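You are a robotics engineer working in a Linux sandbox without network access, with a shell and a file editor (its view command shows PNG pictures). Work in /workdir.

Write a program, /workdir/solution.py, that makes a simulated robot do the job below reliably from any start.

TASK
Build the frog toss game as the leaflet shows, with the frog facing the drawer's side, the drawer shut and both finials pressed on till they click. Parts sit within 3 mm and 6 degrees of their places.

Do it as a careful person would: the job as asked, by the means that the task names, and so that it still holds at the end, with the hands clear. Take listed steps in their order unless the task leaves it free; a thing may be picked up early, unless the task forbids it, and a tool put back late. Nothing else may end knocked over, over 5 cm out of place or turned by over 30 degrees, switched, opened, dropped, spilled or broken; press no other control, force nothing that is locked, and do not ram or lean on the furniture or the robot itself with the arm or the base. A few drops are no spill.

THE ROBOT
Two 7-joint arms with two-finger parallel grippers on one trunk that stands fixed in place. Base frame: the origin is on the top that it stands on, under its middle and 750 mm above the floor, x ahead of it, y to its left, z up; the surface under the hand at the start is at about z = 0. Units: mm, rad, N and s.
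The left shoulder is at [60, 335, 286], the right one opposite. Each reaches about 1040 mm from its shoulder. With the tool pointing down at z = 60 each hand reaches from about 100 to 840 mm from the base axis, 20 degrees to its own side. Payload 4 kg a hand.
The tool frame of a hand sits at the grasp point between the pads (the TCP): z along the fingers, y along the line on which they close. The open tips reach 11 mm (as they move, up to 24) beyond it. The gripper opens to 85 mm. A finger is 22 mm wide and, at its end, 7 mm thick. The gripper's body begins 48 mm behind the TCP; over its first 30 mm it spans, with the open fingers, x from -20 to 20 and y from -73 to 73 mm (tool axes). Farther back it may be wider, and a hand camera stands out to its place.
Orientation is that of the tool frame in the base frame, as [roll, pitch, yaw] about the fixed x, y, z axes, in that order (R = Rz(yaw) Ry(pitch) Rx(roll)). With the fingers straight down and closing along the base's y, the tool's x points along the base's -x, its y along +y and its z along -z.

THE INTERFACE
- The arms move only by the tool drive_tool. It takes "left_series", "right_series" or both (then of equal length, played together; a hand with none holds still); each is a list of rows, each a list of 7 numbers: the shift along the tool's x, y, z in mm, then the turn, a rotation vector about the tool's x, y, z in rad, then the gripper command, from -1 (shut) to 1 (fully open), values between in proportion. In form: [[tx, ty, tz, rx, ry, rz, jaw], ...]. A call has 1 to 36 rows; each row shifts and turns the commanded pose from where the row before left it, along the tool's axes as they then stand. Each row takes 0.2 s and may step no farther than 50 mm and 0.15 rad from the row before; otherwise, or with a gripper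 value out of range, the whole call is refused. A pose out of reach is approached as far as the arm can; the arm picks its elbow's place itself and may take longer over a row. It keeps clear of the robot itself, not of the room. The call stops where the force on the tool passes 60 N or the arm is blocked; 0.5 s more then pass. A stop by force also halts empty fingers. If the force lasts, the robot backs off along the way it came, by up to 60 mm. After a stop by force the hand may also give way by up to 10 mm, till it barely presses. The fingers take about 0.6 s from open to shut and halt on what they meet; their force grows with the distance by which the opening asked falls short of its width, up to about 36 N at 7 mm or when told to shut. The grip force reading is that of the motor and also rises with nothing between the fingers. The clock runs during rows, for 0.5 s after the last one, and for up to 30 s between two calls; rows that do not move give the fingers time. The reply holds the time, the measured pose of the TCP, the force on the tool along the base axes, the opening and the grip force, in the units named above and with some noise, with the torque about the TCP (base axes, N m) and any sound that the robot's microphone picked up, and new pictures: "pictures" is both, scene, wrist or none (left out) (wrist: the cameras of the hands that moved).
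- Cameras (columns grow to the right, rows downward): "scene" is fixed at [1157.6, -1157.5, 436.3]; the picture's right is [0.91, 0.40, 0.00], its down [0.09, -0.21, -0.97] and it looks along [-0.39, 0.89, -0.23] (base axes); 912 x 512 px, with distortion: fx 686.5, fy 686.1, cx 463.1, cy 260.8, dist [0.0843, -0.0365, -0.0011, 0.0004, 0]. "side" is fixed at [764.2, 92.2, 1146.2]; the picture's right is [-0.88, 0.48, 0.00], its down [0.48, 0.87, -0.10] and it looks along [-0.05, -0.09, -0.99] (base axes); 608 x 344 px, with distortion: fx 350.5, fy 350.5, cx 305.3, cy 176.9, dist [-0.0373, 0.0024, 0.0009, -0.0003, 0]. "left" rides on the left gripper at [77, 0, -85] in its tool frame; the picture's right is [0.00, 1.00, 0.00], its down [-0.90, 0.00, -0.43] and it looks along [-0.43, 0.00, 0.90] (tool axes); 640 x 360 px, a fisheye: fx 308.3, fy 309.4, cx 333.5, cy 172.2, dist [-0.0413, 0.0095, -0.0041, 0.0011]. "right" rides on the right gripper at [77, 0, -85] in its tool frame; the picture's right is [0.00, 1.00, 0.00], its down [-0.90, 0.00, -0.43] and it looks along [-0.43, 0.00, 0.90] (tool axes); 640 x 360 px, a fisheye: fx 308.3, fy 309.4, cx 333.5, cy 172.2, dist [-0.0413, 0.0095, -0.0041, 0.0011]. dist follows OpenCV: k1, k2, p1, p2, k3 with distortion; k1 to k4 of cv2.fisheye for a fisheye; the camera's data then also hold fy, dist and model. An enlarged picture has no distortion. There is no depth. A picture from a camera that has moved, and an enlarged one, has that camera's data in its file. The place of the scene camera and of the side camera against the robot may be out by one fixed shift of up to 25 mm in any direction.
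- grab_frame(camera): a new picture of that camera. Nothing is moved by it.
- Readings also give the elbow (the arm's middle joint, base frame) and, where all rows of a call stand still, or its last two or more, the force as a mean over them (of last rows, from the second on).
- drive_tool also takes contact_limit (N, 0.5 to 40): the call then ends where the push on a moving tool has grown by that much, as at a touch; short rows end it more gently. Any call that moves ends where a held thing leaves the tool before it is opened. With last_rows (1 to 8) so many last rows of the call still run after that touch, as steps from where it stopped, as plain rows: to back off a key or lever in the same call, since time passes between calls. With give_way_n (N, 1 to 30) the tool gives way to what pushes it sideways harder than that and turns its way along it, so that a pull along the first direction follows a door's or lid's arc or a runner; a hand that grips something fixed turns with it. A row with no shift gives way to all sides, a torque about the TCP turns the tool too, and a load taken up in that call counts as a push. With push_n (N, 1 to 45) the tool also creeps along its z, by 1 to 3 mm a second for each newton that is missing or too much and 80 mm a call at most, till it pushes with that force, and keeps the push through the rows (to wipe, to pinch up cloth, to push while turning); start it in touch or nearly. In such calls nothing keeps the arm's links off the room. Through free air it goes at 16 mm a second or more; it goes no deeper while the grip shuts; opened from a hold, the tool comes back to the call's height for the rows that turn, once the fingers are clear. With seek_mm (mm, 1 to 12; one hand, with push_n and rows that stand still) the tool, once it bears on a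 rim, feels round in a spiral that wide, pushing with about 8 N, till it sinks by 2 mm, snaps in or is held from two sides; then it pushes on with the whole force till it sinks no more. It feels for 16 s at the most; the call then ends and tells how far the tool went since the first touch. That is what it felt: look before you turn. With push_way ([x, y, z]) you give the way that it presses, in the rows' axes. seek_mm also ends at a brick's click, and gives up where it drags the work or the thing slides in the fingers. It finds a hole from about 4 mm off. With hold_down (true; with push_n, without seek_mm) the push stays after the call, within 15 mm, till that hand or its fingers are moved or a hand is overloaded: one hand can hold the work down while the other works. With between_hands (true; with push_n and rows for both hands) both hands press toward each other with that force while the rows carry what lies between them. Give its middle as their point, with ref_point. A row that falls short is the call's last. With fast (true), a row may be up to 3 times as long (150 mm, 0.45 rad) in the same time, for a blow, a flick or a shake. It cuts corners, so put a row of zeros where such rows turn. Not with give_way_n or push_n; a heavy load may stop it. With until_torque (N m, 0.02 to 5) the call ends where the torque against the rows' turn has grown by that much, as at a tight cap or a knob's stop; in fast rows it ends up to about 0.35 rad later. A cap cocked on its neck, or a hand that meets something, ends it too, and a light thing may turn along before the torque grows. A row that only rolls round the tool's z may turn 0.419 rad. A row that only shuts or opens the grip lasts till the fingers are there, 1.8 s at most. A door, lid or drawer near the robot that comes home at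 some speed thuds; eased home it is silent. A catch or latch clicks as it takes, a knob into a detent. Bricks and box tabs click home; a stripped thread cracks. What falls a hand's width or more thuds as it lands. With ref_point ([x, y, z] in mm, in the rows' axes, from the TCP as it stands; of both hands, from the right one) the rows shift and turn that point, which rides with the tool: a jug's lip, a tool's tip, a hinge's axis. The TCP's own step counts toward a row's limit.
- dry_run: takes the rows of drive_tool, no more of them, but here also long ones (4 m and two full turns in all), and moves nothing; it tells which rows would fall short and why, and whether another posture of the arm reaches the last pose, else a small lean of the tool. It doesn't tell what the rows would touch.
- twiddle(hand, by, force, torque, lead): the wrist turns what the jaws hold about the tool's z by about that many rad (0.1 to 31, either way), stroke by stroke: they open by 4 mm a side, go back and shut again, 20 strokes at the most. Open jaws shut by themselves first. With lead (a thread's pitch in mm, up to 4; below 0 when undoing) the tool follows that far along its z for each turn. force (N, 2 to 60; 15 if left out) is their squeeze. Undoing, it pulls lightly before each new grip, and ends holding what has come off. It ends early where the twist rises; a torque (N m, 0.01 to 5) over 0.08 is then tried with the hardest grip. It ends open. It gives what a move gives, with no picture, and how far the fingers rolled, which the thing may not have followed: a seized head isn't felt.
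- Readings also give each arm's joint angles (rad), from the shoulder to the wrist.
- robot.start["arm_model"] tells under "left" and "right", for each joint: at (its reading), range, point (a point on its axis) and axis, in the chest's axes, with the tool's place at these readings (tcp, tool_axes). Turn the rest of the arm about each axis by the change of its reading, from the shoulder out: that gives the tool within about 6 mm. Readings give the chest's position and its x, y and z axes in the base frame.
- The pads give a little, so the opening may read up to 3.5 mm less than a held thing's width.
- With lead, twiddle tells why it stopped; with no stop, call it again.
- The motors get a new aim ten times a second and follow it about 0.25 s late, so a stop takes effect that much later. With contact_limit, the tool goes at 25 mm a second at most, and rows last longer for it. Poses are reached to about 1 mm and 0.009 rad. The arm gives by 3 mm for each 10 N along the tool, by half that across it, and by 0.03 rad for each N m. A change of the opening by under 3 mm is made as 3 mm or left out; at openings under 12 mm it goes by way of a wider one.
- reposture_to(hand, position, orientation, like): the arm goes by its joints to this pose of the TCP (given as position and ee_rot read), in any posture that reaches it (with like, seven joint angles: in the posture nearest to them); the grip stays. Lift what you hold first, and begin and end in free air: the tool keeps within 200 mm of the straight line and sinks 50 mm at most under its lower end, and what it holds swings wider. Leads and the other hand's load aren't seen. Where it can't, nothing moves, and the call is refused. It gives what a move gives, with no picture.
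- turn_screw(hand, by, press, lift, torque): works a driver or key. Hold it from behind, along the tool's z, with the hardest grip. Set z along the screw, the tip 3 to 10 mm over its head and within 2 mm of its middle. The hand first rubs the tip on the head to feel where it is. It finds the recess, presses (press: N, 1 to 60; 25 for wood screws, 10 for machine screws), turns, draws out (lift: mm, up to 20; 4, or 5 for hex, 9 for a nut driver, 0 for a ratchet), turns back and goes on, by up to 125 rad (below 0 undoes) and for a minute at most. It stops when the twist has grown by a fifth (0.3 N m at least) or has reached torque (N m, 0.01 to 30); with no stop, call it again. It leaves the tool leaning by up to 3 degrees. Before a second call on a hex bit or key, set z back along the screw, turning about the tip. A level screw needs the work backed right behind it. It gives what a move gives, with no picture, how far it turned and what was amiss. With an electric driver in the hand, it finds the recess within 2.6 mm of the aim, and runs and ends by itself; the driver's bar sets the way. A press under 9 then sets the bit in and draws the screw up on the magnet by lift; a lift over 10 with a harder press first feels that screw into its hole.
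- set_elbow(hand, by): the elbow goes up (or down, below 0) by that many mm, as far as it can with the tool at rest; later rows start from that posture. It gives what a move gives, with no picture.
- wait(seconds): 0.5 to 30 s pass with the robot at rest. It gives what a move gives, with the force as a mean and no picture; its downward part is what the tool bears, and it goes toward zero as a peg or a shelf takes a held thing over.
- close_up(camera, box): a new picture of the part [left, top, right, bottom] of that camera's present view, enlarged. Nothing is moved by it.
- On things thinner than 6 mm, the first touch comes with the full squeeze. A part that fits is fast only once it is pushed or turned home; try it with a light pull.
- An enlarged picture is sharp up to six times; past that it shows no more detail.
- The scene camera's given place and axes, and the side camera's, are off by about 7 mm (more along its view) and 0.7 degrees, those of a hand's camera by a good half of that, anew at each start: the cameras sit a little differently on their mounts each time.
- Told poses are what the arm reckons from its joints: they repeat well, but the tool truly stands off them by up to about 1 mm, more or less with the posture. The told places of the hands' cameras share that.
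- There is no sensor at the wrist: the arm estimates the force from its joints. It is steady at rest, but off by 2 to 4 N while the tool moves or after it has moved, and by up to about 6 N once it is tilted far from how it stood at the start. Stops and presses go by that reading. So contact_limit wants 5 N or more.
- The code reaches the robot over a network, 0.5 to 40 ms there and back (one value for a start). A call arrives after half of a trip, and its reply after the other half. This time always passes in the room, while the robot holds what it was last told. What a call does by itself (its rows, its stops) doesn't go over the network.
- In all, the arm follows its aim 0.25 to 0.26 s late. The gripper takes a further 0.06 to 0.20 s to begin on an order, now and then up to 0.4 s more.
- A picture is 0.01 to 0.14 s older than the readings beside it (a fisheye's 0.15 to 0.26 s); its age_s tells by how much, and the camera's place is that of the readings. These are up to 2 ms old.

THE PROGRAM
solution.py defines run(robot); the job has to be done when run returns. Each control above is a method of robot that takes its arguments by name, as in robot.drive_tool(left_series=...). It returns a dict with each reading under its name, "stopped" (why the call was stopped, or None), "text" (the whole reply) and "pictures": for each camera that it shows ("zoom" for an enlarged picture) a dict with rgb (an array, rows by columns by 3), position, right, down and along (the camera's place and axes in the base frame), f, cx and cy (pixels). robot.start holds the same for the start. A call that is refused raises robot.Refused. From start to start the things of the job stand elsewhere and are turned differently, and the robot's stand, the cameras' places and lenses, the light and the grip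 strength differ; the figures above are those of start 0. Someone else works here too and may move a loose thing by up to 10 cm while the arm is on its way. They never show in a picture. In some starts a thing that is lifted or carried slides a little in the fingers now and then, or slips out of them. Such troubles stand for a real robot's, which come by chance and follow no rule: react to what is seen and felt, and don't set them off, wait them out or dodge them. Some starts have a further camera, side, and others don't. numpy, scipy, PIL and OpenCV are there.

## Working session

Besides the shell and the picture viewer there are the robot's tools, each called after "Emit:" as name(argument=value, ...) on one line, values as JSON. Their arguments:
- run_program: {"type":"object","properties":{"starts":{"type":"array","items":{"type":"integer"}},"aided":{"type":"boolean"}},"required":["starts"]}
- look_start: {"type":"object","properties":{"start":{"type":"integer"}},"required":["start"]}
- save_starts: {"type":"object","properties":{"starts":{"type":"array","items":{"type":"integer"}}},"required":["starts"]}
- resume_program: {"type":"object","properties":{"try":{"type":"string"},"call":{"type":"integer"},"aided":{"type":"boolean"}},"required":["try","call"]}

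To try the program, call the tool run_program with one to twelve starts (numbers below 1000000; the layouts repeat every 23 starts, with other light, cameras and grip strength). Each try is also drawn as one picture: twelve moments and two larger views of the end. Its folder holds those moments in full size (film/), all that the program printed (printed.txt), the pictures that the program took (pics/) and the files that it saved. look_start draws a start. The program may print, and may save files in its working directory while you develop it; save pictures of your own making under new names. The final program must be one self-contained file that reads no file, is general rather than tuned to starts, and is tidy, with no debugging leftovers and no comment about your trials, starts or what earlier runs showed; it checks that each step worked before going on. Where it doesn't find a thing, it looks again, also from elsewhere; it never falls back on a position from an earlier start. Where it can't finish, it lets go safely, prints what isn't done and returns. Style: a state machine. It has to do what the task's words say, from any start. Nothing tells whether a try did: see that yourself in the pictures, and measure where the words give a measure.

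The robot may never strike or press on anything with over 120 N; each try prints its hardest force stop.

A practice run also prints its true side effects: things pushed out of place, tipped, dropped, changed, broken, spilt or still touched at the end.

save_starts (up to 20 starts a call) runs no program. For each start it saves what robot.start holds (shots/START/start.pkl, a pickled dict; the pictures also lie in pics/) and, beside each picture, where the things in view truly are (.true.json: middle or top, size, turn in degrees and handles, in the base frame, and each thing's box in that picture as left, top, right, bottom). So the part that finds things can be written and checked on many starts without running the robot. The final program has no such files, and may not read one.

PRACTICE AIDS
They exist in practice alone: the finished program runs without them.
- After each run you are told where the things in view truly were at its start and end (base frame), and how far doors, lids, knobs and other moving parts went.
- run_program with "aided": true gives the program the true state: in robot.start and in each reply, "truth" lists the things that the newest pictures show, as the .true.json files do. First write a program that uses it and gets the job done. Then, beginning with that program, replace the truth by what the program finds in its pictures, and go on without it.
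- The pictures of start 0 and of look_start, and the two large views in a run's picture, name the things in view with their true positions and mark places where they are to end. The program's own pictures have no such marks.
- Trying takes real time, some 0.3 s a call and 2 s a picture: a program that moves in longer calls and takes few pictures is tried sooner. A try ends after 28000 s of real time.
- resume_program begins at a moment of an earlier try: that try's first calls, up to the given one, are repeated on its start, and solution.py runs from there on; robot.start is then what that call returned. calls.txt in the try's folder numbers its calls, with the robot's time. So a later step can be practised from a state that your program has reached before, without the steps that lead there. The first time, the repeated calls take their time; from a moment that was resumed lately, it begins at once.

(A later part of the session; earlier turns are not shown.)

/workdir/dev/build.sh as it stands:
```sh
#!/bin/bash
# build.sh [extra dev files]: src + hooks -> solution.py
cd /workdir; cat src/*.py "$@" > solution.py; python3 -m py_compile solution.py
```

```bash
cd /workdir && dev/build.sh dev/hook.py && cat src/00_head.py src/20_shapes.py src/60_grasps.py
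```

```text
"""Builds the frog toss game with two arms and their hand cameras."""

import contextlib
import functools
import itertools

import cv2
import numpy as np
from scipy import ndimage
from scipy.spatial import ConvexHull
from scipy.spatial.transform import Rotation

GREEN, BROWN, BRASS, WOOD, RED, WHITE, BLUE, WALNUT, DARK, UNKNOWN = range(10)


# --------------------------------------------------------------------------------------
# The kit. In the cabinet's frame the drawer's side is -y; a part's z points up when it is built in.
# --------------------------------------------------------------------------------------

DECK = 69.0           # height of the cabinet's top
SILL = 10.0           # height of the floor that the drawer runs on
TRAY = 8.0            # thickness of the two trays
DRAWER_LEFT_OUT = 60.0    # the hand sets the drawer in this far from home, then pushes it shut
SIDES = (-1, 1)


def span(side, a, b):
    return sorted((side * a, side * b))


def mouth(x, y, half_x, half_y, z):
    """The dark patch that a square hole makes in a top face."""
    return box(half_x, half_y, (z - 0.3, z + 0.02), DARK, shift(x, y))


def cabinet_shape():
    solids = [box(130, 95, (53, DECK), BLUE), box(130, 95, (3, SILL), WALNUT), box(130, (85, 95), (3, 53), WALNUT),
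              mouth(0, 36, 12.4, 8.4, DECK), mouth(0, -40, 13.4, 14.4, DECK)]
    for s in SIDES:
        solids += [box(span(s, 101, 130), 95, (3, 53), WALNUT), box(span(s, 15, 20), (-48, -32), (DECK, 85.5), BRASS)]
        solids += [lathe([(12.5, DECK - 0.3), (12.5, DECK + 0.02)], DARK, shift(s * x, y), 20)
                   for x, y in ((64, -36), (68, 36))]
        for t in SIDES:
            solids += [mouth(116 * s, 81 * t, 6.4, 6.4, DECK), mouth(64 * s + 21 * t, -36, 3.4, 4.4, DECK),
                       box(span(s, 15, 20), span(t, 3.1, 8), (85, 96), BRASS, shift(0, -40))]
    return Shape(solids, 2.0)


def drawer_shape():
    """Origin: at the bottom of the front panel's inner face."""
    back = np.vstack([corners(100, (146, 148), (0, 40)), corners(97, (152, 152), (1.5, 38))[[0, 1, 4, 5]]])
    knob = shift(0, -8, 22) @ turn(EX, 90)
    solids = [box(105, (-8, 0), (0, 44), RED), box(100, (0, 148), (0, 4), WOOD), Solid(back, WOOD),
              lathe([(4.5, 0), (4.5, 13)], BRASS, knob, 12),
              lathe([(8.5, 12), (9.7, 13.5), (9.7, 21.5), (8, 23)], BRASS, knob, 16)]
    for s in SIDES:
        solids += [box(span(s, 95.3, 100), (0, 146), (0, 40), WOOD), box(span(s, 31.2, 35), (0, 146), (0, 35), WOOD)]
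    return Shape(solids, 2.5)


def frog_shape():
    """Origin: at the middle of the plate's underside; the frog faces -y."""
    solids = [box(23, 26, (0, 3), BRASS), peg(12, 8, -10, 0, (1.5, 2.5), BRASS)]
    for radii, y, z, pitch, colour in (((17.8, 22.6, 14.8), 3.1, 18.3, -25, BRASS), ((16.8, 17.3, 4.6), -14.5, 24.4, 8, BRASS),
                                       ((16.7, 17.5, 5.8), -11.1, 37.2, -38, BRASS), ((11.2, 8.7, 7), -14, 30.5, 0, DARK)):
        solids.append(ellipsoid(radii, colour, shift(0, y, z) @ turn(EX, pitch), 90))
    for radii, x, y, z in (((6.9, 13, 9), 16.1, 9.6, 10), ((3.8, 4.2, 9), 14.1, -14, 12.2),
                           ((5.6, 7, 1.9), 15, -18, 4.4), ((4.5, 4.5, 4.5), 10.2, -8, 43.1)):
        solids += [ellipsoid(radii, BRASS, shift(s * x, y, z), 40) for s in SIDES]
    return Shape(solids, 1.5)


def wheel_shape():
    """Origin: at the middle of the axle, which runs along x."""
    axle = lathe([(1.5, -26), (2.5, -25), (2.5, 25), (1.5, 26)], DARK, turn(EY, 90), 12)
    return Shape([axle, box(13.5, 16, 1.3, BRASS), box(13.5, 1.3, 16, BRASS)], 1.0)


def bridge_shape():
    """Origin: midway between the soles of its legs."""
    solids = []
    for k in range(8):
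        ring = [(r * np.cos(a), 12 + r * np.sin(a)) for r in (18.4, 25.5) for a in (k * np.pi / 8, (k + 1) * np.pi / 8)]
        solids.append(Solid([(x, y, z) for x, z in ring for y in (-6, 6)], BRASS))
    for s in SIDES:
        solids += [box(span(s, 18.4, 25.5), 6, (0, 12), BRASS), peg(3, 4, -9, 0, (0.8, 1.5), BRASS, shift(21 * s))]
    return Shape(solids, 1.0)


def post_shape(height, pin):
    """Origin: at the middle of its shoulder; its grooves open toward +x and +y."""
    z = (0, height)
    solids = [box((-11, 5), (-11, 5), z, RED), box(11, (-11, -3.5), z, RED), box((-11, -3.5), 11, z, RED),
              box((3.5, 11), (3.5, 11), z, RED), peg(6, 6, -15, 0, (1.4, 2.5), WOOD)]
    if pin:
        solids.append(lathe([(3, height), (3, height + 7), (2, height + 8)], WOOD, sides=14))
    return Shape(solids, 1.2)


def board_shape(length, height, other_height):
    """Origin: at the middle of its lower edge; its height at the -x end comes first."""
    half = length / 2
    outline = ((-half, 3), (half, 3), (-half, height), (half, other_height))
    points = [(x, y, z) for x, z in outline for y in (-3, 3)]
    return Shape([Solid(np.vstack([points, corners(half - 1.5, 1.5, (0, 0))[::2]]), WHITE)], 2.0)


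def finial_shape():
    """Origin: at the mouth of its bore."""
    return Shape([lathe([(10.6, 0), (10.6, 8), (9.6, 9)], BRASS), lathe([(3.2, -0.02), (3.2, 0.3)], DARK, sides=12),
                  lathe([(10.4, 8), (12, 13), (11.1, 18), (7.5, 22), (3.5, 24)], BRASS)], 1.0)


def brass_tray_shape():
    """Origin: on the table under the paddle wheel's cradle."""
    solids = [box((-160, 100), (-115, 205), (0, TRAY), BROWN), box(17.8, 14.5, (TRAY, 20.5), WOOD, shift(50, -65))]
    solids += [lathe([(2.6, TRAY), (2.6, 14), (1.6, 15)], WOOD, shift(x), 10) for x in (-80, -135)]
    for x in (-14, -56, -94, -136):
        solids += [box(8.9, 9.9, (TRAY, 20), WOOD, shift(x, -65)), mouth(x, -65, 3.8, 4.8, 20)]
    for s in SIDES:
        solids.append(box(span(s, 14.8, 24.5), 9.4, (TRAY, 27.8), WOOD))
        solids += [box(span(s, 14.8, 24.5), span(t, 3.2, 9.4), (27, 31.5), WOOD) for t in SIDES]
    return Shape(solids, 2.0)


def wood_tray_shape():
    """Origin: on the table under the third of the posts' sockets."""
    solids = [box((-225, 95), (-35, 220), (0, TRAY), BROWN)]
    for x in (-125, -65, 0, 65):
        solids += [box(11.9, 11.9, (TRAY, 25), WOOD, shift(x)), mouth(x, 0, 6.8, 6.8, 25)]
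    for k, x in enumerate((10, 10, -25, -25)):
        solids += [box(50, span(s, 3.5, 10.4), (TRAY, 19), WOOD, shift(x, 69 + 42 * k)) for s in SIDES]
    return Shape(solids, 2.0)


def leaflet_shape():
    """Origin: at the middle of its front edge; it leans back toward +y."""
    sheet = [(x, y, z) for x in (-210.5, 210.5) for y, z in ((0, 3.5), (3, 3.5), (150, 266), (153, 266), (153, 264))]
    prop = [(x, y, z) for x in (-120, 120) for y, z in ((4, 3), (151, 264), (153, 264), (190, 3))]
    return Shape([box(210.5, (0, 193), (0, 3.5), WHITE), Solid(sheet, UNKNOWN), Solid(prop, WHITE)], 5.0)


SHAPES = {"cabinet": cabinet_shape(), "drawer": drawer_shape(), "frog": frog_shape(), "wheel": wheel_shape(),
          "bridge": bridge_shape(), "tall post": post_shape(110, True), "short post": post_shape(45, False),
          "back board": board_shape(221, 106, 106), "front rail": board_shape(221, 30, 30),
          "side fence": board_shape(151, 100, 40), "finial": finial_shape(),
          "brass tray": brass_tray_shape(), "wood tray": wood_tray_shape(), "leaflet": leaflet_shape()}

# The parts, the largest of each colour first: colour, number, and the turns that leave the shape as it is
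NO_TURN, HALF_TURN = [np.eye(4)], [np.eye(4), turn(EZ, 180)]
KINDS = {"drawer": (WOOD, 1, NO_TURN), "back board": (WHITE, 1, NO_TURN), "side fence": (WHITE, 2, NO_TURN),
         "front rail": (WHITE, 1, HALF_TURN), "tall post": (RED, 2, NO_TURN), "short post": (RED, 2, NO_TURN),
         "frog": (BRASS, 1, NO_TURN),
         "wheel": (BRASS, 1, [A @ turn(EX, a) for A in HALF_TURN for a in (0, 90, 180, 270)]),
         "bridge": (BRASS, 2, HALF_TURN), "finial": (BRASS, 2, [turn(EZ, a) for a in range(0, 360, 15)])}

# What the trays' holders are made for, in the trays' frames
HOLDERS = {"brass tray": [("wheel", shift(0, 0, 30.3) @ turn(EX, 15)), ("frog", shift(50, -65, 20.5))]
           + [("bridge", shift(x, -65, 20)) for x in (-35, -115)] + [("finial", shift(x, 0, TRAY)) for x in (-80, -135)],
           "wood tray": [("tall post", shift(x, 0, 25) @ turn(EZ, 90)) for x in (0, 65)]
           + [("short post", shift(x, 0, 25) @ turn(EZ, 90)) for x in (-125, -65)]
           + [("side fence", shift(10, y, TRAY)) for y in (69, 111)]
           + [("front rail", shift(-25, 153, TRAY)), ("back board", shift(-25, 195, TRAY) @ turn(EZ, 180))]}
SMALL_PARTS = ("short post", "frog", "bridge", "finial")

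# How far a part may move once it is built in (mm, degrees), where that is more than a little
PLAY = {"wheel": ((0.8, 0.3, 0.3), (20, 0.4, 0.4)), "drawer": ((0.5, 3, 0.3), 0.4), "finial": ((0.4, 0.4, 1), (1, 1, 0.01)),
        "tall post": (0.3, (0.3, 0.3, 2)), "short post": (0.3, (0.3, 0.3, 2))}


class Step:
    """One part's place on the cabinet (or on the part of an earlier step), how far the hand puts it in, and which way.
    The gates are the depths at which an end of the part enters."""

    def __init__(self, name, place, stroke, way=-EZ, base=None, gates=(0,)):
        self.name, self.place, self.stroke, self.way, self.base, self.gates = name, place, stroke, way, base, gates
        self.turns = [A @ turn(EX, a) for A in HALF_TURN for a in range(0, 360, 10)] if name == "wheel" else KINDS[name][2]
        self.part, self.setbacks, self.regrasps = None, 0, 0
        self.done = self.clicked = self.doubted = False

    def takes(self, part, goal):
        """Whether the part is at its goal, but for the push that a drawer or a finial still needs."""
        offset = apply(inv(goal), part.T[:3, 3])
        outward = -offset @ self.way
        offset += self.way * np.clip(outward, *{"drawer": (-60, 25), "finial": (0, 5)}.get(self.name, (0, 0)))
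        if KINDS[self.name][0] == WHITE:     # the grooves hide a board's ends, and hold it lengthwise
            offset[0] -= np.clip(offset[0], -5, 5)
        degrees = misfit(self.name, part.T, goal)[1]
        if self.name in ("wheel", "finial"):
            axis = 0 if self.name == "wheel" else 2
            degrees = min(angle(part.T[:3, axis], s * goal[:3, axis]) for s in (SIDES if axis == 0 else (1,)))
        return np.linalg.norm(offset) < 2.6 and degrees < (9 if self.name == "finial" else 5)


def leaflet_steps():
    steps = [Step("drawer", shift(0, -94.3, SILL), 152 - DRAWER_LEFT_OUT, EY), Step("frog", shift(0, 36, DECK), 10),
             Step("wheel", shift(0, -40, 88), 11)]
    steps += [Step("bridge", shift(64 * s, -36, DECK), 9) for s in SIDES]
    steps += [Step(name, shift(x, y, DECK) @ turn(EZ, degrees), 15) for name, x, y, degrees in (
        ("tall post", -116, 81, -90), ("tall post", 116, 81, 180), ("short post", -116, -81, 0), ("short post", 116, -81, 90))]
    steps += [Step("back board", shift(0, 81, DECK), 110), Step("front rail", shift(0, -81, DECK), 45)]
    steps += [Step("side fence", shift(116 * s, 0, DECK) @ turn(EZ, -90), 110, gates=(0, 65)) for s in SIDES]
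    return steps + [Step("finial", shift(z=110), 8, base=step) for step in steps if step.name == "tall post"]


def leading_corners(name):
    """Points just outside the end of a part that goes in first."""
    shape = SHAPES[name]
    if name == "drawer":
        return corners(100, (152, 152), (10, 40))
    lowest = shape.vertices[shape.vertices[:, 2] < shape.low[2] + 3]
    return corners(*np.abs(lowest[:, :2]).max(0), (shape.low[2], shape.low[2] + 10))


# --------------------------------------------------------------------------------------
# Grasps, and plans that take a part to its place or to a better rest on the table
# --------------------------------------------------------------------------------------

MOST_LEAN = 72.0      # degrees between the fingers and straight down


def pinches(name):
    """Where the fingers may take a part: point, line of closing, width, how far the tips may reach
    past the point, and a cost."""
    if name == "drawer":
        return [((0, y, 24), EX, 70, (10,), cost) for y, cost in ((28, 0), (40, 1))]
    if name == "frog":
        return [((0, -12, 30), EX, 34, (9, 5), 0), ((0, 9, 9), EX, 46, (7.5, 3), 0.6), ((0, 0, -5), EX, 24, (3, 6), 4),
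                ((0, 0, -5), EY, 16, (3, 6), 4)] + [((15 * s, 0, 1.5), EY, 52, (4, 10), 3) for s in SIDES]
    if name == "wheel":
        across = [turn(EX, a)[:3, 1] for a in range(0, 180, 10)]
        return ([((0, 0, 0), axis, round(np.ptp(SHAPES[name].vertices @ axis)), (14, 10), 0) for axis in across]
                + [(turn(EX, a)[:3, 2] * 10, turn(EX, a)[:3, 1], 3, (5,), 6) for a in (0, 90, 180, 270)])
    if name == "bridge":
        found = [((0, y, 7), EX, 51, (6, 3.5), 1.5 + abs(y) / 5) for y in (0, -3, 3)]
        found += [((22 * s, 0, 4), EX, 7, (4, 1), 4) for s in SIDES]
        for degrees in (0, -45, 45, -90, 90):
            outward = turn(EY, degrees)[:3, 2]
            found.append((22 * outward + 12 * EZ, EY, 12, (12, 7), abs(degrees) / 55))
            found += [(20 * outward + 12 * EZ, outward, 11, (4, 1), 5)] * (abs(degrees) < 90)
        return found
    if name == "finial":
        return [((0, 0, 13.5), turn(EZ, a)[:3, 0], 24, (11, 8, 5.5), 0) for a in range(0, 180, 15)]
    if "post" in name:
        heights = ((92, 0), (76, 1), (55, 2), (103, 3), (34, 4), (12, 5)) if name == "tall post" else ((33, 0), (23, 0.5), (9, 2))
        found = [((0, 0, z), axis, 22, (16, 10, 5.5, 1, -3), cost) for axis in (EX, EY) for z, cost in heights]
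        if name == "short post":
            found += [((0, 0, 15), EZ, 60, (6, 2), 4)] + [((0, 0, -8), axis, 12, (5, 1), 5) for axis in (EX, EY)]
        return found
    top = (lambda x: 70 - 0.397 * x) if name == "side fence" else (lambda x: SHAPES[name].high[2])
    bites = (9.5, 6) if name == "front rail" else (24, 12, 7)
    found = [((x, 0, top(x) - 8), EY, 6, bites, abs(x) / 40) for x in (0, -30, 30, -50, 50, -80, 80) if abs(x) < SHAPES[name].high[0] - 25]
    if name == "front rail":     # by its edges, should it lie flat
        found += [((x, 0, 15), EZ, 30, (1.6, 0.5, -0.5), 20) for x in (-60, 60)]
    if name == "side fence":
        found += [((x, 0, top(x) / 2), turn(EY, 10.8)[:3, 2], round(top(x - 11)), (1.6, 0.5, -0.5), 20) for x in (30, 45)]
    return found


class Grasps:
    """All the grasps of one kind of part: tool poses in the part's frame, widths, pinched points and costs."""

    def __init__(self, name):
        self.shape, rows = SHAPES[name], []
        for point, axis, width, bites, cost in pinches(name):
            first = -EZ if abs(axis[2]) < 0.01 else unit(np.cross(axis, EX if abs(axis[0]) < 0.5 else EY))
            for degrees, sign, (k, bite), aside in itertools.product(range(0, 360, 10), SIDES, enumerate(bites), (0, -4, 4)):
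                z, y = turn(axis, degrees)[:3, :3] @ first, sign * axis
                x = np.cross(y, z)
                tool = pose(np.c_[x, y, z], point - z * (finger_tip(width) - bite) + x * aside)
< truncated lines 271-366 >
...king + placing
                best = Plan(arm, part, grasps.tools[k], grasps.widths[k], grasps.points[k], opening, target, release, final, least)
    log("plan", best and (best.arm.name, best.part.name, best.point, best.width, best.opening, best.release, "lean", round(angle((best.part.T @ best.tool)[:3, 2], -EZ)), round(angle((best.target @ best.tool)[:3, 2], -EZ))), round(least, 2), len(options), tried)  # dev
    return best


# For each kind, the directions in its own frame that point up when it rests on the table, and a cost
RESTS = {"frog": [((0, 0.41, 0.91), 0), ((0, -0.41, 0.91), 0), ((0.57, 0, 0.82), 1), ((-0.57, 0, 0.82), 1),
                  ((0, 0.96, 0.26), 6), ((0.98, 0.04, -0.19), 8), ((-0.98, 0.04, -0.19), 8)],
         "bridge": [(EZ, 0), (EY, 9), (-EY, 9)],
         "finial": [(EZ, 0)] + [(turn(EZ, a)[:3, :3] @ (0.99, 0, 0.11), 6) for a in range(0, 360, 30)],
         "short post": [(EZ, 0)] + [(s * axis, 6) for axis in (EX, EY) for s in SIDES],
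         "tall post": [(s * axis, 0) for axis in (EX, EY) for s in SIDES]}


def resting(name, up, spot, degrees):
    """The pose of a part that rests at a spot."""
    shape, T = SHAPES[name], turn(EZ, degrees) @ aligning(up, EZ)
    return moved(T, spot - np.r_[apply(T, shape.middle)[:2], apply(T, shape.vertices)[:, 2].min()])


def free_spots(table, bodies, near, count):
    """Bare spots of the table and the trays, those with much room, within easy reach and near some points first."""
    spots = lattice((280, -620, 0), (760, 621, 1), 20.0).reshape(-1, 3)
    spots = spots[within(table, spots, 60)]
    level = np.ones(len(spots), bool)
    for tray in (body for body in bodies if body.name in HOLDERS):
        slab, local = tray.shape.solids[0], apply(inv(tray.T), spots)
        outside = np.maximum(slab.low - local, local - slab.high)[:, :2].max(1)
        spots[outside < 0, 2] = TRAY
        level &= np.abs(outside) > 40
    bodies = [Body(Shape(b.shape.solids[1:], 1e3), b.T) if b.name in HOLDERS else b for b in bodies]
    free = np.min([gaps(spheres_at(spots + z * EZ), bodies, 130, table=False) + z / 2 for z in (3, 30, 60)], axis=0)
    from_base = np.linalg.norm(np.abs(spots) - shoulder_of(1) * [1, 1, 0], axis=1)
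    cost = np.mean([np.linalg.norm(spots - p, axis=1) for p in near], axis=0) / 6 - free + np.maximum(np.abs(from_base - 480) - 70, 0) / 2
    chosen = []
    for k in np.argsort(cost):
        if level[k] and free[k] > 45 and len(chosen) < count and all(np.linalg.norm(spots[k] - spot) > 120 for spot in chosen):
            chosen.append(spots[k])
    return chosen


def rest_targets(arms, part, spots, goals, bodies, came_from):
    """Poses in which to put a part down, each with a cost for taking it on from there to a goal."""
    grasps, targets = grasps_of(part.name), []
    placing = {arm: np.array([grasps.costs + placing_cost(arm.side, goal, came_from, grasps) for goal in goals]) for arm in arms}

    @functools.lru_cache(maxsize=None)
    def has_room(arm, k):
        tool = goals[placing[arm][:, k].argmin()] @ grasps.tools[k]
        return grasps.fits(k) and np.isfinite(room(arm.side, tool, grasps.widths[k], bodies, came_from)[1])

    def onward(arm, T):
        usable = np.flatnonzero(np.isfinite(placing[arm].min(0)))
        costs = placing[arm][:, usable].min(0) + awkwardness(arm.side, T @ grasps.tools[usable], grasps.widths[usable])
        return next((costs[i] for i in np.argsort(costs)[:np.isfinite(costs).sum()] if has_room(arm, usable[i])), 25)

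    for (up, cost), (k, spot), degrees in itertools.product(RESTS[part.name], enumerate(spots), range(0, 360, 45)):
        T = resting(part.name, up, spot, degrees)
        cost += k + min(onward(arm, T) for arm in arms) + 6 * sum(angle(up, before) < 10 for before in part.rests)
        targets.append((T, cost))
        if part.name == "finial" and up[2] < 0.5:     # the fingers may need room under it
            targets.append((moved(T, 4.5 * EZ), cost + 3))
    return targets


def rest_plan(arms, part, spots, bodies, barred, goals, came_from):
    """A plan to put a part down so that it can be taken from there to one of the goals; failing that, so that
    it can be stood up from there; failing that, anyhow. Or None."""
    others, plans = [body for body in bodies if body is not part], []
    upright = [resting(part.name, RESTS[part.name][0][0], spot, degrees) for spot in spots for degrees in range(0, 360, 90)]
    for goals, came_from, extra in ((goals, came_from, 0), (upright, 30 * EZ, 8)):
        targets = rest_targets(arms, part, spots, goals, others, came_from) if goals else []
        for _ in range(8):
            plan = best_plan(arms, [part], [(T, cost + extra) for T, cost in targets], bodies, 30 * EZ, False, barred)
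            if not plan or (plan.cost > 25 + extra and plans):
                break
            if best_plan(arms, [Body(part.shape, plan.target, part.name)], [(goal, 0) for goal in goals], others, came_from, True):
                return plan
            plans.append(plan)
            targets = [(T, cost) for T, cost in targets if (apart(T, plan.target) > np.array([20, 50])).any()]
    return plans[0] if plans else None


def handover_plan(arms, part, goals, bodies, came_from, barred):
    """A plan to lift a board and to hold it up so that the other hand can take it to a goal. Or None."""
    others, grasps, options = [body for body in bodies if body is not part], grasps_of(part.name), []
    for giver, taker in (arms, arms[::-1]):
        lifting = grasps.costs + awkwardness(giver.side, part.T @ grasps.tools, grasps.widths)
        placing = grasps.costs + np.min([placing_cost(taker.side, goal, came_from, grasps) for goal in goals], axis=0)
        for x, y, degrees, slant in itertools.product((400, 480), (0, -100, 100), range(0, 360, 30), (0, -30, 30, -45, 45, -60, 60)):
            held, cost = shift(x, y, 300) @ turn(EZ, degrees) @ turn(EX, slant) @ shift(*-part.shape.middle), 0
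            for arm, costs in ((giver, lifting), (taker, placing)):
                usable = np.flatnonzero(np.isfinite(costs))[::3]
                tools = held @ grasps.tools[usable]
                crowding = np.maximum(200 - arm.side * (wrist_of(tools)[:, 1] - y), 0) / 30
                cost += (costs[usable] + awkwardness(arm.side, tools, grasps.widths[usable]) + crowding).min(initial=np.inf)
            options += [(cost, giver, taker, held)] * bool(np.isfinite(cost))
    for _, giver, taker, held in sorted(options, key=lambda option: option[0])[:24:2]:
        plan = best_plan([giver], [part], [(held, 0)], bodies, 30 * EZ, False, barred)
        if plan and takeover_plan(taker, Body(part.shape, held, part.name), held @ plan.tool, plan.width, goals, others, came_from):
            plan.handover = True
            return plan
        barred = barred + [(giver.side, part.T @ plan.tool)] if plan else barred
    return None


def takeover_plan(arm, part, other_tool, other_width, goals, bodies, came_from):
    """A plan to take a part from the other hand, well away from that hand, and on to one of the goals."""
    other_hand = [Body(gripper(int(other_width)).shape, other_tool @ shift(*offset)) for offset in corners(25, 25, 0)[::2]]
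    other_hand.append(Body(Shape([lathe([(100, -HAND - 45), (100, -140)], UNKNOWN)], 1e3), other_tool))
    return best_plan([arm], [part], [(goal, 0) for goal in goals], bodies + other_hand, came_from, True)


def easiest_touch(arms, part, options, bodies):
    """For the shut fingers: an arm, and the easiest of some lists of poses that lead up to a part and then push it. Or None."""
    others = [body for body in bodies if body is not part]
    costs = {(arm, k): awkwardness(arm.side, np.array(poses), 0).max() + np.dot(apart(arm.T, poses[0]), (1 / 250, 1 / 90))
             for arm in arms for k, poses in enumerate(options)}
    for arm, k in sorted((option for option in costs if np.isfinite(costs[option])), key=costs.get):
        if all(room(arm.side, T, 0, others if n else bodies)[0] for n, T in enumerate(options[k])):
            return arm, options[k]
    return None


def can_take(arms, part, T, bodies):
    """Whether a hand has ample room to take the part if it lies at T."""
    grasps = grasps_of(part.name)
    for arm in arms:
        costs = awkwardness(arm.side, T @ grasps.tools, grasps.widths)
        easiest = [k for k in np.argsort(costs)[:min(np.isfinite(costs).sum(), 400)] if grasps.fits(k)]
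        for k in {(*grasps.points[k], grasps.widths[k]): k for k in easiest[::-1]}.values():
            if room(arm.side, T @ grasps.tools[k], grasps.widths[k], bodies)[1] < 1:
                return True
    return False


def drag_plan(arms, part, bodies, table):
    """How a fingertip on the part's top slides it to where it can be taken: an arm and its poses. Or None."""
    others, eye, reach = [body for body in bodies if body is not part], part.middle + 3000 * EZ, part.shape.radius * (EX + EY)
    rays = unit(lattice(part.middle - reach, part.middle + reach + EZ, 3.0).reshape(-1, 3) - eye)
    hits = eye + rays * cast(eye, rays, [part])[0][:, None]
    hits = hits[hits[:, 2] > -20]
    top = hits[hits[:, 2] > hits[:, 2].max() - 4]
    tips = scattered(top[np.argsort(np.linalg.norm(top - hits.mean(0), axis=1))], 3, 25)
    tools = [shift(*tip + 6 * EZ) @ turn(EZ, degrees) @ turn(EY, lean) @ DOWN @ shift(z=-finger_tip(0) - abs(lean) / 5)
             for tip in tips for degrees in range(0, 360, 30) for lean in (0, -14, 14, -28, 28)]
    outline = apply(part.T, scattered(part.shape.marks, 80)) + 3 * EZ
    leeway = min(gaps(spheres_at(outline), others, 2, table=False).min(), 1) - 1
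    for length in (30, 50, 75, 110, 160):
        for slide in (length * turn(EZ, degrees)[:3, 0] for degrees in range(0, 360, 15)):
            swept = spheres_at(np.linspace(outline, outline + slide, length // 4).reshape(-1, 3))
            if (within(table, part.middle + slide, 70) and gaps(swept, others, 2, table=False).min() > leeway
                    and all(can_take(arms, part, moved(part.T, share * slide), others) for share in (0.7, 1))):
                for first in range(0, len(tools), 60):
                    touch = easiest_touch(arms, part, [[moved(tool, share * slide) for share in (0, 0.3, 0.6, 1)]
                                                       for tool in tools[first:first + 60]], bodies)
                    if touch:
                        return touch
    return None


CABINET_GRASP = shift(0, 1, 79.5) @ DOWN     # through the frog's and the wheel's holes

# Where the hand is, in the cabinet's frame, when it brings a large part, and how far it reaches at that height
FARTHEST = {"drawer": [(0, -240, 660)], "back board": [(0, 81, 610)], "side fence": [(-116, 0, 615), (116, 0, 615)]}


def beyond_reach(side, spots, reach):
    """By how much these spots of the table are too far or too near for a hand that points down."""
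    distance = np.linalg.norm(spots - shoulder_of(side)[:2], axis=-1)
    return np.maximum(distance - reach, 315 - distance)


def cabinet_places(cabinet, table, bodies, cost_of_moving):
    """Places with room for building and for the drawer's way in, the best first, each with the things in the way."""
    grid = lattice((380, -200, -180), (640, 201, 180), 10.0).reshape(-1, 3)
    grid = np.vstack([(*cabinet.T[:2, 3], heading(cabinet.T)), grid])
    c, s = np.cos(np.radians(grid[:, 2])), np.sin(np.radians(grid[:, 2]))
    swing = np.abs((grid[:, 2] - heading(cabinet.T) + 180) % 360 - 180)
    cost = (np.linalg.norm(grid[:, :2] - cabinet.T[:2, 3], axis=1) / 10 + swing / 12 + np.abs(grid[:, 1]) / 10
            + np.maximum(np.abs(grid[:, 0] - 470) - 40, 0) / 4)
    cost[1:] += cost_of_moving
    for x, y in corners(130, 95, 0)[::2, :2]:
        cost[~within(table, grid[:, :2] + np.c_[c * x - s * y, s * x + c * y], 15)] = np.inf
    for body in bodies:     # a large part has to be put in by a hand that can fetch it
        sides = [side for side in SIDES if beyond_reach(side, apply(body.T, (0, 28, 0))[:2], 675) <= 0] or SIDES
        for x, y, reach in FARTHEST.get(body.name, ()):
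            spots = grid[:, :2] + np.c_[c * x - s * y, s * x + c * y]
            cost += np.clip(2 * np.min([beyond_reach(side, spots, reach) for side in sides], axis=0), 0, 100)
    in_the_way = {}
    for body in bodies:
        marks = apply(body.T, cover(body.shape.solids, 16, 0)[:, :3])
        marks = marks[np.unique(np.c_[np.rint(marks[:, :2] / 8), marks[:, 2] > TRAY + 1.5], axis=0, return_index=True)[1]]
        marks, live = marks[marks[:, 2] < 150], np.flatnonzero(np.isfinite(cost))
        offset = (marks[None, :, :2] - grid[live, None, :2]).astype(np.float32)
        x = np.abs(offset[..., 0] * c[live, None] + offset[..., 1] * s[live, None])
        y = offset[..., 1] * c[live, None] - offset[..., 0] * s[live, None]
        gap = np.maximum(x - 130, np.abs(y) - 95)
        lane = np.maximum(x - 105, np.abs(y + 190) - 95)[:, (marks[:, 2] > TRAY + 1.5) | (body.name not in HOLDERS)].min(1, initial=99)
        near = np.minimum(gap.min(1), 99 if body.name == "drawer" else lane)
        cost[live] += np.maximum(30 - near, 0) / 5 + np.maximum(70 - gap[:, marks[:, 2] > 100].min(1, initial=99), 0) / 8
        in_the_way[body] = set(live[near < 10])
        cost[live[near < 10]] += 60 if body.name in SMALL_PARTS else np.inf
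    return [(shift(*grid[k, :2]) @ turn(EZ, grid[k, 2]), [b for b in bodies if k in in_the_way[b]])
            for k in np.argsort(cost)[:300] if np.isfinite(cost[k])]


def cabinet_plan(arms, cabinet, place, bodies, barred):
    """A plan to shift the cabinet, and the poses that it passes, as low as its way allows; or None."""
    outline, start = cover(cabinet.shape.solids[:3], 10, 0), cabinet.T
    tools = [(arm, CABINET_GRASP @ flip) for arm in arms for flip in HALF_TURN]
    vias = [place[:3, 3], start[:3, 3]] + list(lattice((440, -80, 0), (660, 81, 1), 70.0).reshape(-1, 3))
    for height, via in itertools.product((16, 42, 68, 160), [None] + vias):
        stops = [start, place] if via is None else [start, pose(start[:3, :3], via), pose(place[:3, :3], via), place]
        stops = [moved(T, (height - T[2, 3]) * EZ) for T in stops]
        way = np.concatenate([Leg(A, B).samples(10, 4) for A, B in zip(stops, stops[1:])])
        reach = min(gaps(spread(T, outline), bodies, 9, table=False).min() for T in (stops[0], stops[-1]))
        if reach > 2 and all(gaps(spread(some, outline), bodies, 9, table=False).min() > min(6, reach - 0.5)
                             for some in (way[::5], way)):
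            costs = [awkwardness(arm.side, way @ tool, 53).max() + distrust(barred, arm.side, start @ tool) for arm, tool in tools]
            if np.isfinite(min(costs)):
                arm, tool = tools[int(np.argmin(costs))]
                return Plan(arm, cabinet, tool, 53, np.array([0, 1, 62.0]), 57, place, 57, False), stops
    return None
```

```bash
cd /workdir && sed -n 1,330p src/80_builder.py
```

```text
# --------------------------------------------------------------------------------------
# The state machine. Each state does one thing, checks it, and gives the next state.
# --------------------------------------------------------------------------------------

MOST_SETBACKS = 10      # for one step of the leaflet
HOVER = 22.0            # a part is carried to this far in front of its place
FINIAL_PUSH = 18.0      # N; under a harder push the finial would slide in the fingers
SEEN = 0.5              # a thing is where it is expected if this share of its edges is found
WELL_SEEN = 0.85        # with less, a held part may have slid in the fingers


def held_chain(name, grip, point):
    """A chain for a held part's pose in the tool's frame. Flat pads leave a flat part few ways to move."""
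    degrees = {"frog": 8, "finial": (8, 8, 0.01), "wheel": (15, 4, 3)}.get(name)
    if degrees:
        return [Joint(grip @ shift(*point), 3, degrees), shift(*-point)]
    return loose(grip, apply(grip, point), (3, 0.8, 3), (0.7, 5, 0.7))


def slips(arm, pinch):
    """The ways in which the held part may have slid and swung about the pinched point, in the tool's frame."""
    down, axis = unit(-arm.T[2, :3] * [1, 0, 1]), arm.grip[:3, 0] if arm.load.name == "wheel" else EY
    return [shift(*(pinch + mm * down)) @ turn(axis, degrees) @ shift(*-pinch)
            for mm in (0, 7, 14, 21, 28, -7) for degrees in (0, -9, 9, -18, 18, -28, 28, -40, 40)]


class Builder:

    def __init__(self, robot):
        self.robot, self.scene, self.steps = robot, Scene(robot), leaflet_steps()
        self.plan = self.origin = self.hold = self.last_seen = None
        self.barred, self.cabinet_way, self.cabinet_moves = [], None, 0

    def run(self):
        state = self.survey
        while state:
            log("STATE", state.__name__, self.step and self.step.name)  # dev
            checkpoint(self, state)  # dev
            try:
                state = state()
            except Exception as trouble:     # a setback, a refused call, or a reckoning that didn't work out
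                if not isinstance(trouble, Setback): log("EXCEPTION", __import__("traceback").format_exc())  # dev
                state = self.after(trouble, self.recover)

    @property
    def step(self):
        """The first step of the leaflet that isn't done."""
        return next((step for step in self.steps if not step.done), None)

    @property
    def arm(self):
        return self.plan.arm

    def after(self, trouble, state):
        """Notes a setback; gives the state that deals with it, unless there were too many."""
        step = self.step or self.steps[-1]
        step.setbacks += 1
        print(f"{step.name}: {trouble}")
        log("SETBACK", trouble)  # dev
        return state if step.setbacks <= MOST_SETBACKS else self.give_up

    def seat(self, step):
        """The step's place, as it is in the base frame now."""
        return (step.base.part if step.base else self.scene.cabinet).T @ step.place

    def way(self, step):
        return self.scene.cabinet.T[:3, :3] @ step.way

    def goal(self, step):
        """Where the hand is to leave the step's part."""
        return self.seat(step) @ shift(0, -DRAWER_LEFT_OUT, 1.5) if step.name == "drawer" else self.seat(step)

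    def seated(self, part):
        """The pose that the part has if it sits in the step's place."""
        if part.name in ("drawer", "wheel"):
            return part.T
        return min((self.seat(self.step) @ symmetry for symmetry in KINDS[part.name][2]), key=lambda T: apart(T, part.T)[1])

    def candidates(self):
        """The loose parts for this step. One that lies on the cabinet has to go first."""
        parts = [part for part in self.scene.loose if part.name == self.step.name]
        return [part for part in parts if within(self.scene.cabinet, part.middle, -10)] or parts

    def goals(self):
        """All the poses in which the part fits the step's place, and the vector to where it comes from."""
        step = self.step
        return [self.goal(step) @ symmetry for symmetry in step.turns], -self.way(step) * (step.stroke + HOVER)

    def choose_symmetry(self):
        """Of the turns in which the held part fits its place, takes the one that keeps the hand as it was planned."""
        step, plan = self.step, self.plan
        plan.symmetry = min(step.turns, key=lambda S: apart(self.goal(step) @ S @ inv(self.arm.grip), plan.target @ plan.tool)[1])

    def tool_before_entry(self, gap, lift=0.0):
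        """The tool's pose with the held part lined up, this far from entering its place."""
        step = self.step
        part = moved(self.goal(step) @ self.plan.symmetry, lift * EZ - self.way(step) * (step.stroke + gap))
        return part @ inv(self.arm.grip)

    # ---- finding and planning ----

    def survey(self):
        if self.plan and self.arm.load:
            return self.put_back
        self.scene.survey()
        return self.choose

    def choose(self):
        """Decides what is to be done next."""
        step = self.step
        if any(arm.load for arm in self.scene.arms):
            return self.check_grip
        if not step:
            return self.inspect
        if step.part:
            return self.shut_drawer if step.name == "drawer" else self.press_finial
        if not self.candidates():
            return self.search
        for part in self.candidates():
            if step.takes(part, self.goal(step)):
                self.scene.build_in(part, self.seated(part))
                return self.accept(part)
        return self.make_room if step.name == "drawer" else self.plan_step

    def search(self):
        """Looks for a missing part: where it was last seen, then all over the table."""
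        scene, name = self.scene, self.step.name
        spots = [] if self.last_seen is None else [self.last_seen]
        spots += [None] + [body.middle for body in [scene.cabinet] + scene.fixtures[:2]]
        for spot in spots:
            scene.survey() if spot is None else scene.search(spot)
            if scene.missing(name) <= 0 or (spot is None and self.candidates()):
                return self.choose
        self.step.setbacks += 3
        return self.after("it wasn't found", self.choose)

    def make_room(self):
        """Sees to it that the cabinet stands where the drawer can go in and the hands can work."""
        scene, cabinet = self.scene, self.scene.cabinet
        others = [body for body in scene.obstacles if body is not cabinet]
        for place, in_the_way in cabinet_places(cabinet, scene.table, others, 12 + 25 * self.cabinet_moves)[::3]:
            log("place", show(place), [b.name for b in in_the_way])  # dev
            if in_the_way:
                lane = Body(Shape([box(150, (-300, 115), (0, 50), UNKNOWN)], 1e3), place)
                self.plan = self.plan_rest(in_the_way[0], also=[lane])
            elif apart(place, cabinet.T)[0] < 0.5 and apart(place, cabinet.T)[1] < 0.5:
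                return self.plan_step
            else:
                self.plan, self.cabinet_way = cabinet_plan(scene.arms, cabinet, place, others, self.barred) or (None, None)
            if self.plan:
                return self.approach
        return self.plan_step

    def plan_rest(self, part, goals=(), came_from=None, also=()):
        """A plan to put a part down on a free spot, the better to take it to a goal from there."""
        scene = self.scene
        spots = free_spots(scene.table, [b for b in scene.obstacles if b is not part] + list(also), [part.middle, scene.cabinet.middle], 3)
        return rest_plan(scene.arms, part, spots, scene.obstacles, self.barred, goals, came_from)

    def plan_step(self):
        """Chooses the part, the hand and the grasp. A part that can't go to its place at once is put down
        another way first, or handed over."""
        scene, (goals, came_from) = self.scene, self.goals()
        parts = self.candidates()
        self.plan = best_plan(scene.arms, parts, [(goal, 0) for goal in goals], scene.obstacles, came_from, True, self.barred)
        for part in parts if not self.plan or self.plan.cost > 11 else ():
            if part.name in RESTS:
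                detour = self.plan_rest(part, goals[::len(goals) // 8 + 1], came_from)
                if detour and (not self.plan or detour.cost < self.plan.cost + 2 * self.plan.final):
                    self.plan = detour
            elif KINDS[part.name][0] == WHITE:
                self.plan = self.plan or handover_plan(scene.arms, part, goals, scene.obstacles, came_from, self.barred)
        return self.approach if self.plan else self.after("no grasp was found", self.free_part)

    def free_part(self):
        """Gives the fingers room at a part: it is slid away from what is beside it, or a loose neighbour is put elsewhere."""
        scene, part = self.scene, self.candidates()[0]
        touch = drag_plan(scene.arms, part, scene.obstacles, scene.table)
        if touch:
            arm, (first, *_, last) = self.shut_fingers_at(touch)
            arm.creep(moved(first, -12 * EZ), 2.0, 5)
            arm.straight(moved(arm.aim, -2 * EZ))
            arm.creep(moved(arm.aim, (last - first)[:3, 3]), 4.0, 15)
            log("dragged", (last - first)[:3, 3], (arm.T - last)[:3, 3], arm.force)  # dev
            arm.straight(moved(arm.aim, STANDOFF * EZ), rest=2)
            arm.resettle()
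            before, part.T = part.T, moved(part.T, (last - first)[:3, 3])
            if not scene.look_again(part, [before]):
                scene.search(part.middle)
            return self.choose
        neighbours = [body for body in scene.loose if body is not part and body.name in RESTS]
        distances = {body: gaps(spheres_at(apply(part.T, part.shape.marks)), [body], 90, table=False).min() for body in neighbours}
        for body in sorted(neighbours, key=distances.get):
            self.plan = self.plan_rest(body) if distances[body] < 70 else None
            if self.plan:
                return self.approach
        return self.survey

    # ---- taking a part ----

    def approach(self):
        """Takes the open hand in front of the part, and looks whether it is still there."""
        scene, plan, arm, part = self.scene, self.plan, self.arm, self.plan.part
        arm.opening, self.last_seen = plan.opening, part.middle
        self.barred.append((arm.side, part.T @ plan.tool))     # should it fail, another grasp comes first
        scene.go(arm, part.T @ plan.tool @ shift(z=-STANDOFF))
        view = scene.view(arm, apply(part.T, plan.point), min(2 * part.shape.radius + 60, 200))
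        others = [body for body in scene.scenery if body is not part]
        spreads = ((3, 3, 0.1), (0.02, 0.02, 2)) if part is scene.cabinet else ((3, 3, 0.8), (1.5, 1.5, 4))
        found, share = settle([view], part.name, spins(part), spreads, others, (4, 2, 1))
        log("standoff", part.name, round(share, 2), found.middle - part.middle, round(apart(found.T, part.T)[1], 1))  # dev
        snap("standoff", [view], [found], others)  # dev
        mm, degrees = apart(respun([view], found, others), part.T)
        if share < SEEN or degrees > 70:
            return self.after(f"the {part.name} isn't where it was", self.look_again)
        part.T = found.T
        if mm > 8 or degrees > 12:
            self.barred.pop()
            return self.after(f"the {part.name} lies otherwise than expected", self.choose)
        return self.grasp

    def look_again(self):
        if self.plan.part is self.scene.cabinet:
            return self.survey
        seat = self.goal(self.step) @ self.plan.symmetry
        near_seat = self.plan.final and np.linalg.norm(seat[:3, 3] - self.plan.part.T[:3, 3]) < 30
        if not self.scene.look_again(self.plan.part, [seat] * int(near_seat)):
            self.scene.search(self.last_seen)
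        return self.choose

    def grasp(self):
        if not self.take(self.plan):
            return self.after(f"the fingers missed the {self.plan.part.name}", self.look_again)
        self.origin = self.plan.part.T
        return self.shift_cabinet if self.plan.part is self.scene.cabinet else self.lift

    def take(self, plan):
        """Brings the open fingers round the part and shuts them. If they hold it, this is the plan from now on."""
        arm, part, tool = plan.arm, plan.part, plan.part.T @ plan.tool
        arm.straight(tool @ shift(z=20 - STANDOFF))
        reached = arm.creep(tool @ shift(z=-6), 4.0, 10) and arm.creep(arm.corrected(tool), 3.0, 10)
        if reached:
            arm.shut_on(plan.width)
        log("grasp", reached, arm.width, plan.width, (inv(tool) @ arm.T)[:3, 3], arm.force)  # dev
        if not reached or not -(9 if part.name == "wheel" else 5.5) < arm.width - plan.width < 5:
            arm.let_go(plan.opening)
            return False
        arm.load, arm.grip, arm.held_width, arm.clicked = part, inv(tool) @ part.T, arm.width, False
        self.plan, self.hold = plan, held_chain(part.name, arm.grip, plan.point)
        return True

    def lift(self):
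        arm = self.arm
        if not arm.creep(moved(arm.aim, 40 * EZ), 4.0, 25):
            raise Setback(f"the {arm.load.name} didn't come up: {arm.stopped}")
        return self.check_grip

    def check_grip(self):
        """Tells by the opening whether the part is still in the hand."""
        arm, plan = self.arm, self.plan
        if arm.width < min(arm.held_width - 1.5, 4):
            return self.dropped
        if plan.failures > 1:
            return self.put_back
        return self.carry if plan.final else self.hand_over if plan.handover else self.put_down

    def measure_grip(self, ahead):
        """Fits the held part, and what lies up to the vector ahead of it, in the cameras of both hands."""
        scene, arm, part = self.scene, self.arm, self.arm.load
        point, size = part.middle + ahead / 2, 2 * part.shape.radius + 55 + np.linalg.norm(ahead)
        wobble = Joint(np.eye(4), 0.6, 0.08)
        views = [scene.view(arm, point, size, wobble) or scene.view(arm, wobble=wobble)]
        views += filter(None, [scene.view(scene.other(arm), point, size, Joint(np.eye(4), 1.0, 0.15))])
        chain, joint = [arm.T, wobble] + self.hold, self.hold[0]
        before, rest = joint.T, joint.rest

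        def trial(slip, reaches, handicap=0.05, **options):
            joint.T, joint.rest = slip @ before, slip @ rest
            return fit(views, [(part, chain)], [joint], scene.scenery, reaches, **options)[0] - handicap, joint.T, joint.rest

        results = [trial(np.eye(4), (3, 1.5, 1), 0)]
        if results[0][0] < (WELL_SEEN if len(views) > 1 else SEEN):
            likely = sorted(slips(arm, before[:3, 3]), key=lambda slip: -trial(slip, (5, 2.5), most=60)[0])
            results += [trial(slip, (5, 2.5, 1.5, 1)) for slip in likely[:4]]
        _, joint.T, joint.rest = max(results, key=lambda result: result[0])
        shares = scene.measure(views, (3, 1.5, 1, 1), [(part, chain)], [joint])
        part.T = chain_pose(chain)[0]
        arm.grip = inv(arm.T) @ part.T
        log("grip", part.name, len(views), np.array([r[0] for r in results]), np.array(list(shares.values())[:2]), apply(arm.grip, self.plan.point) - apply(inv(self.plan.tool), self.plan.point), np.degrees(rotvec(arm.grip @ self.plan.tool)), "w", arm.width)  # dev
        snap("grip", views, [part, scene.cabinet] + list(scene.built), scene.scenery)  # dev
        return shares

    def measure_entry(self):
        """Measures the held part against its place."""
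        way = self.way(self.step)
        gap = (self.tool_before_entry(0) - self.arm.T)[:3, 3] @ way
        return self.measure_grip((18 + max(gap, 0)) * way)

    def dropped(self):
        """Looks for a part that has slipped out of the fingers: it may have fallen back, or into its place."""
        scene, arm, part = self.scene, self.arm, self.plan.part
        arm.load, self.last_seen = None, part.middle
        arm.set_opening(self.plan.opening)
        trouble = f"the {part.name} slipped out of the fingers"
        if part is scene.cabinet:
            part.T = shift(*part.T[:2, 3]) @ turn(EZ, heading(part.T))
            return self.after(trouble, self.find_cabinet)
        for T in (self.origin, self.plan.target):
            if np.linalg.norm((T - part.T)[:2, 3]) < 20:
                part.T = T
                return self.after(trouble, self.look_again)
        scene.loose.remove(part)
        return self.after(trouble, self.search)

    def find_cabinet(self):
        """A free hand looks where the cabinet stands."""
        scene, self.plan.cabinet_checked = self.scene, True
        scene.look_for_cabinet(scene.other(self.arm) if self.arm.load else self.arm)
        return self.choose

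    def hand_over(self):
        """Holds a board up for the other hand, which looks at it and takes it by its faces."""
        scene, giver, part, release = self.scene, self.arm, self.plan.part, self.plan.release
        taker, (goals, came_from) = scene.other(giver), self.goals()
        scene.go(giver, self.plan.target @ inv(giver.grip))
        scene.travel(taker, scene.find_vantage(taker, part.middle + corners(9, 9, 9), [], lambda sights: 6 * np.abs(sights @ part.T[:3, 1]),
                                               (330, 400), (25, 40, 55)))
        self.measure_grip(np.zeros(3))
```

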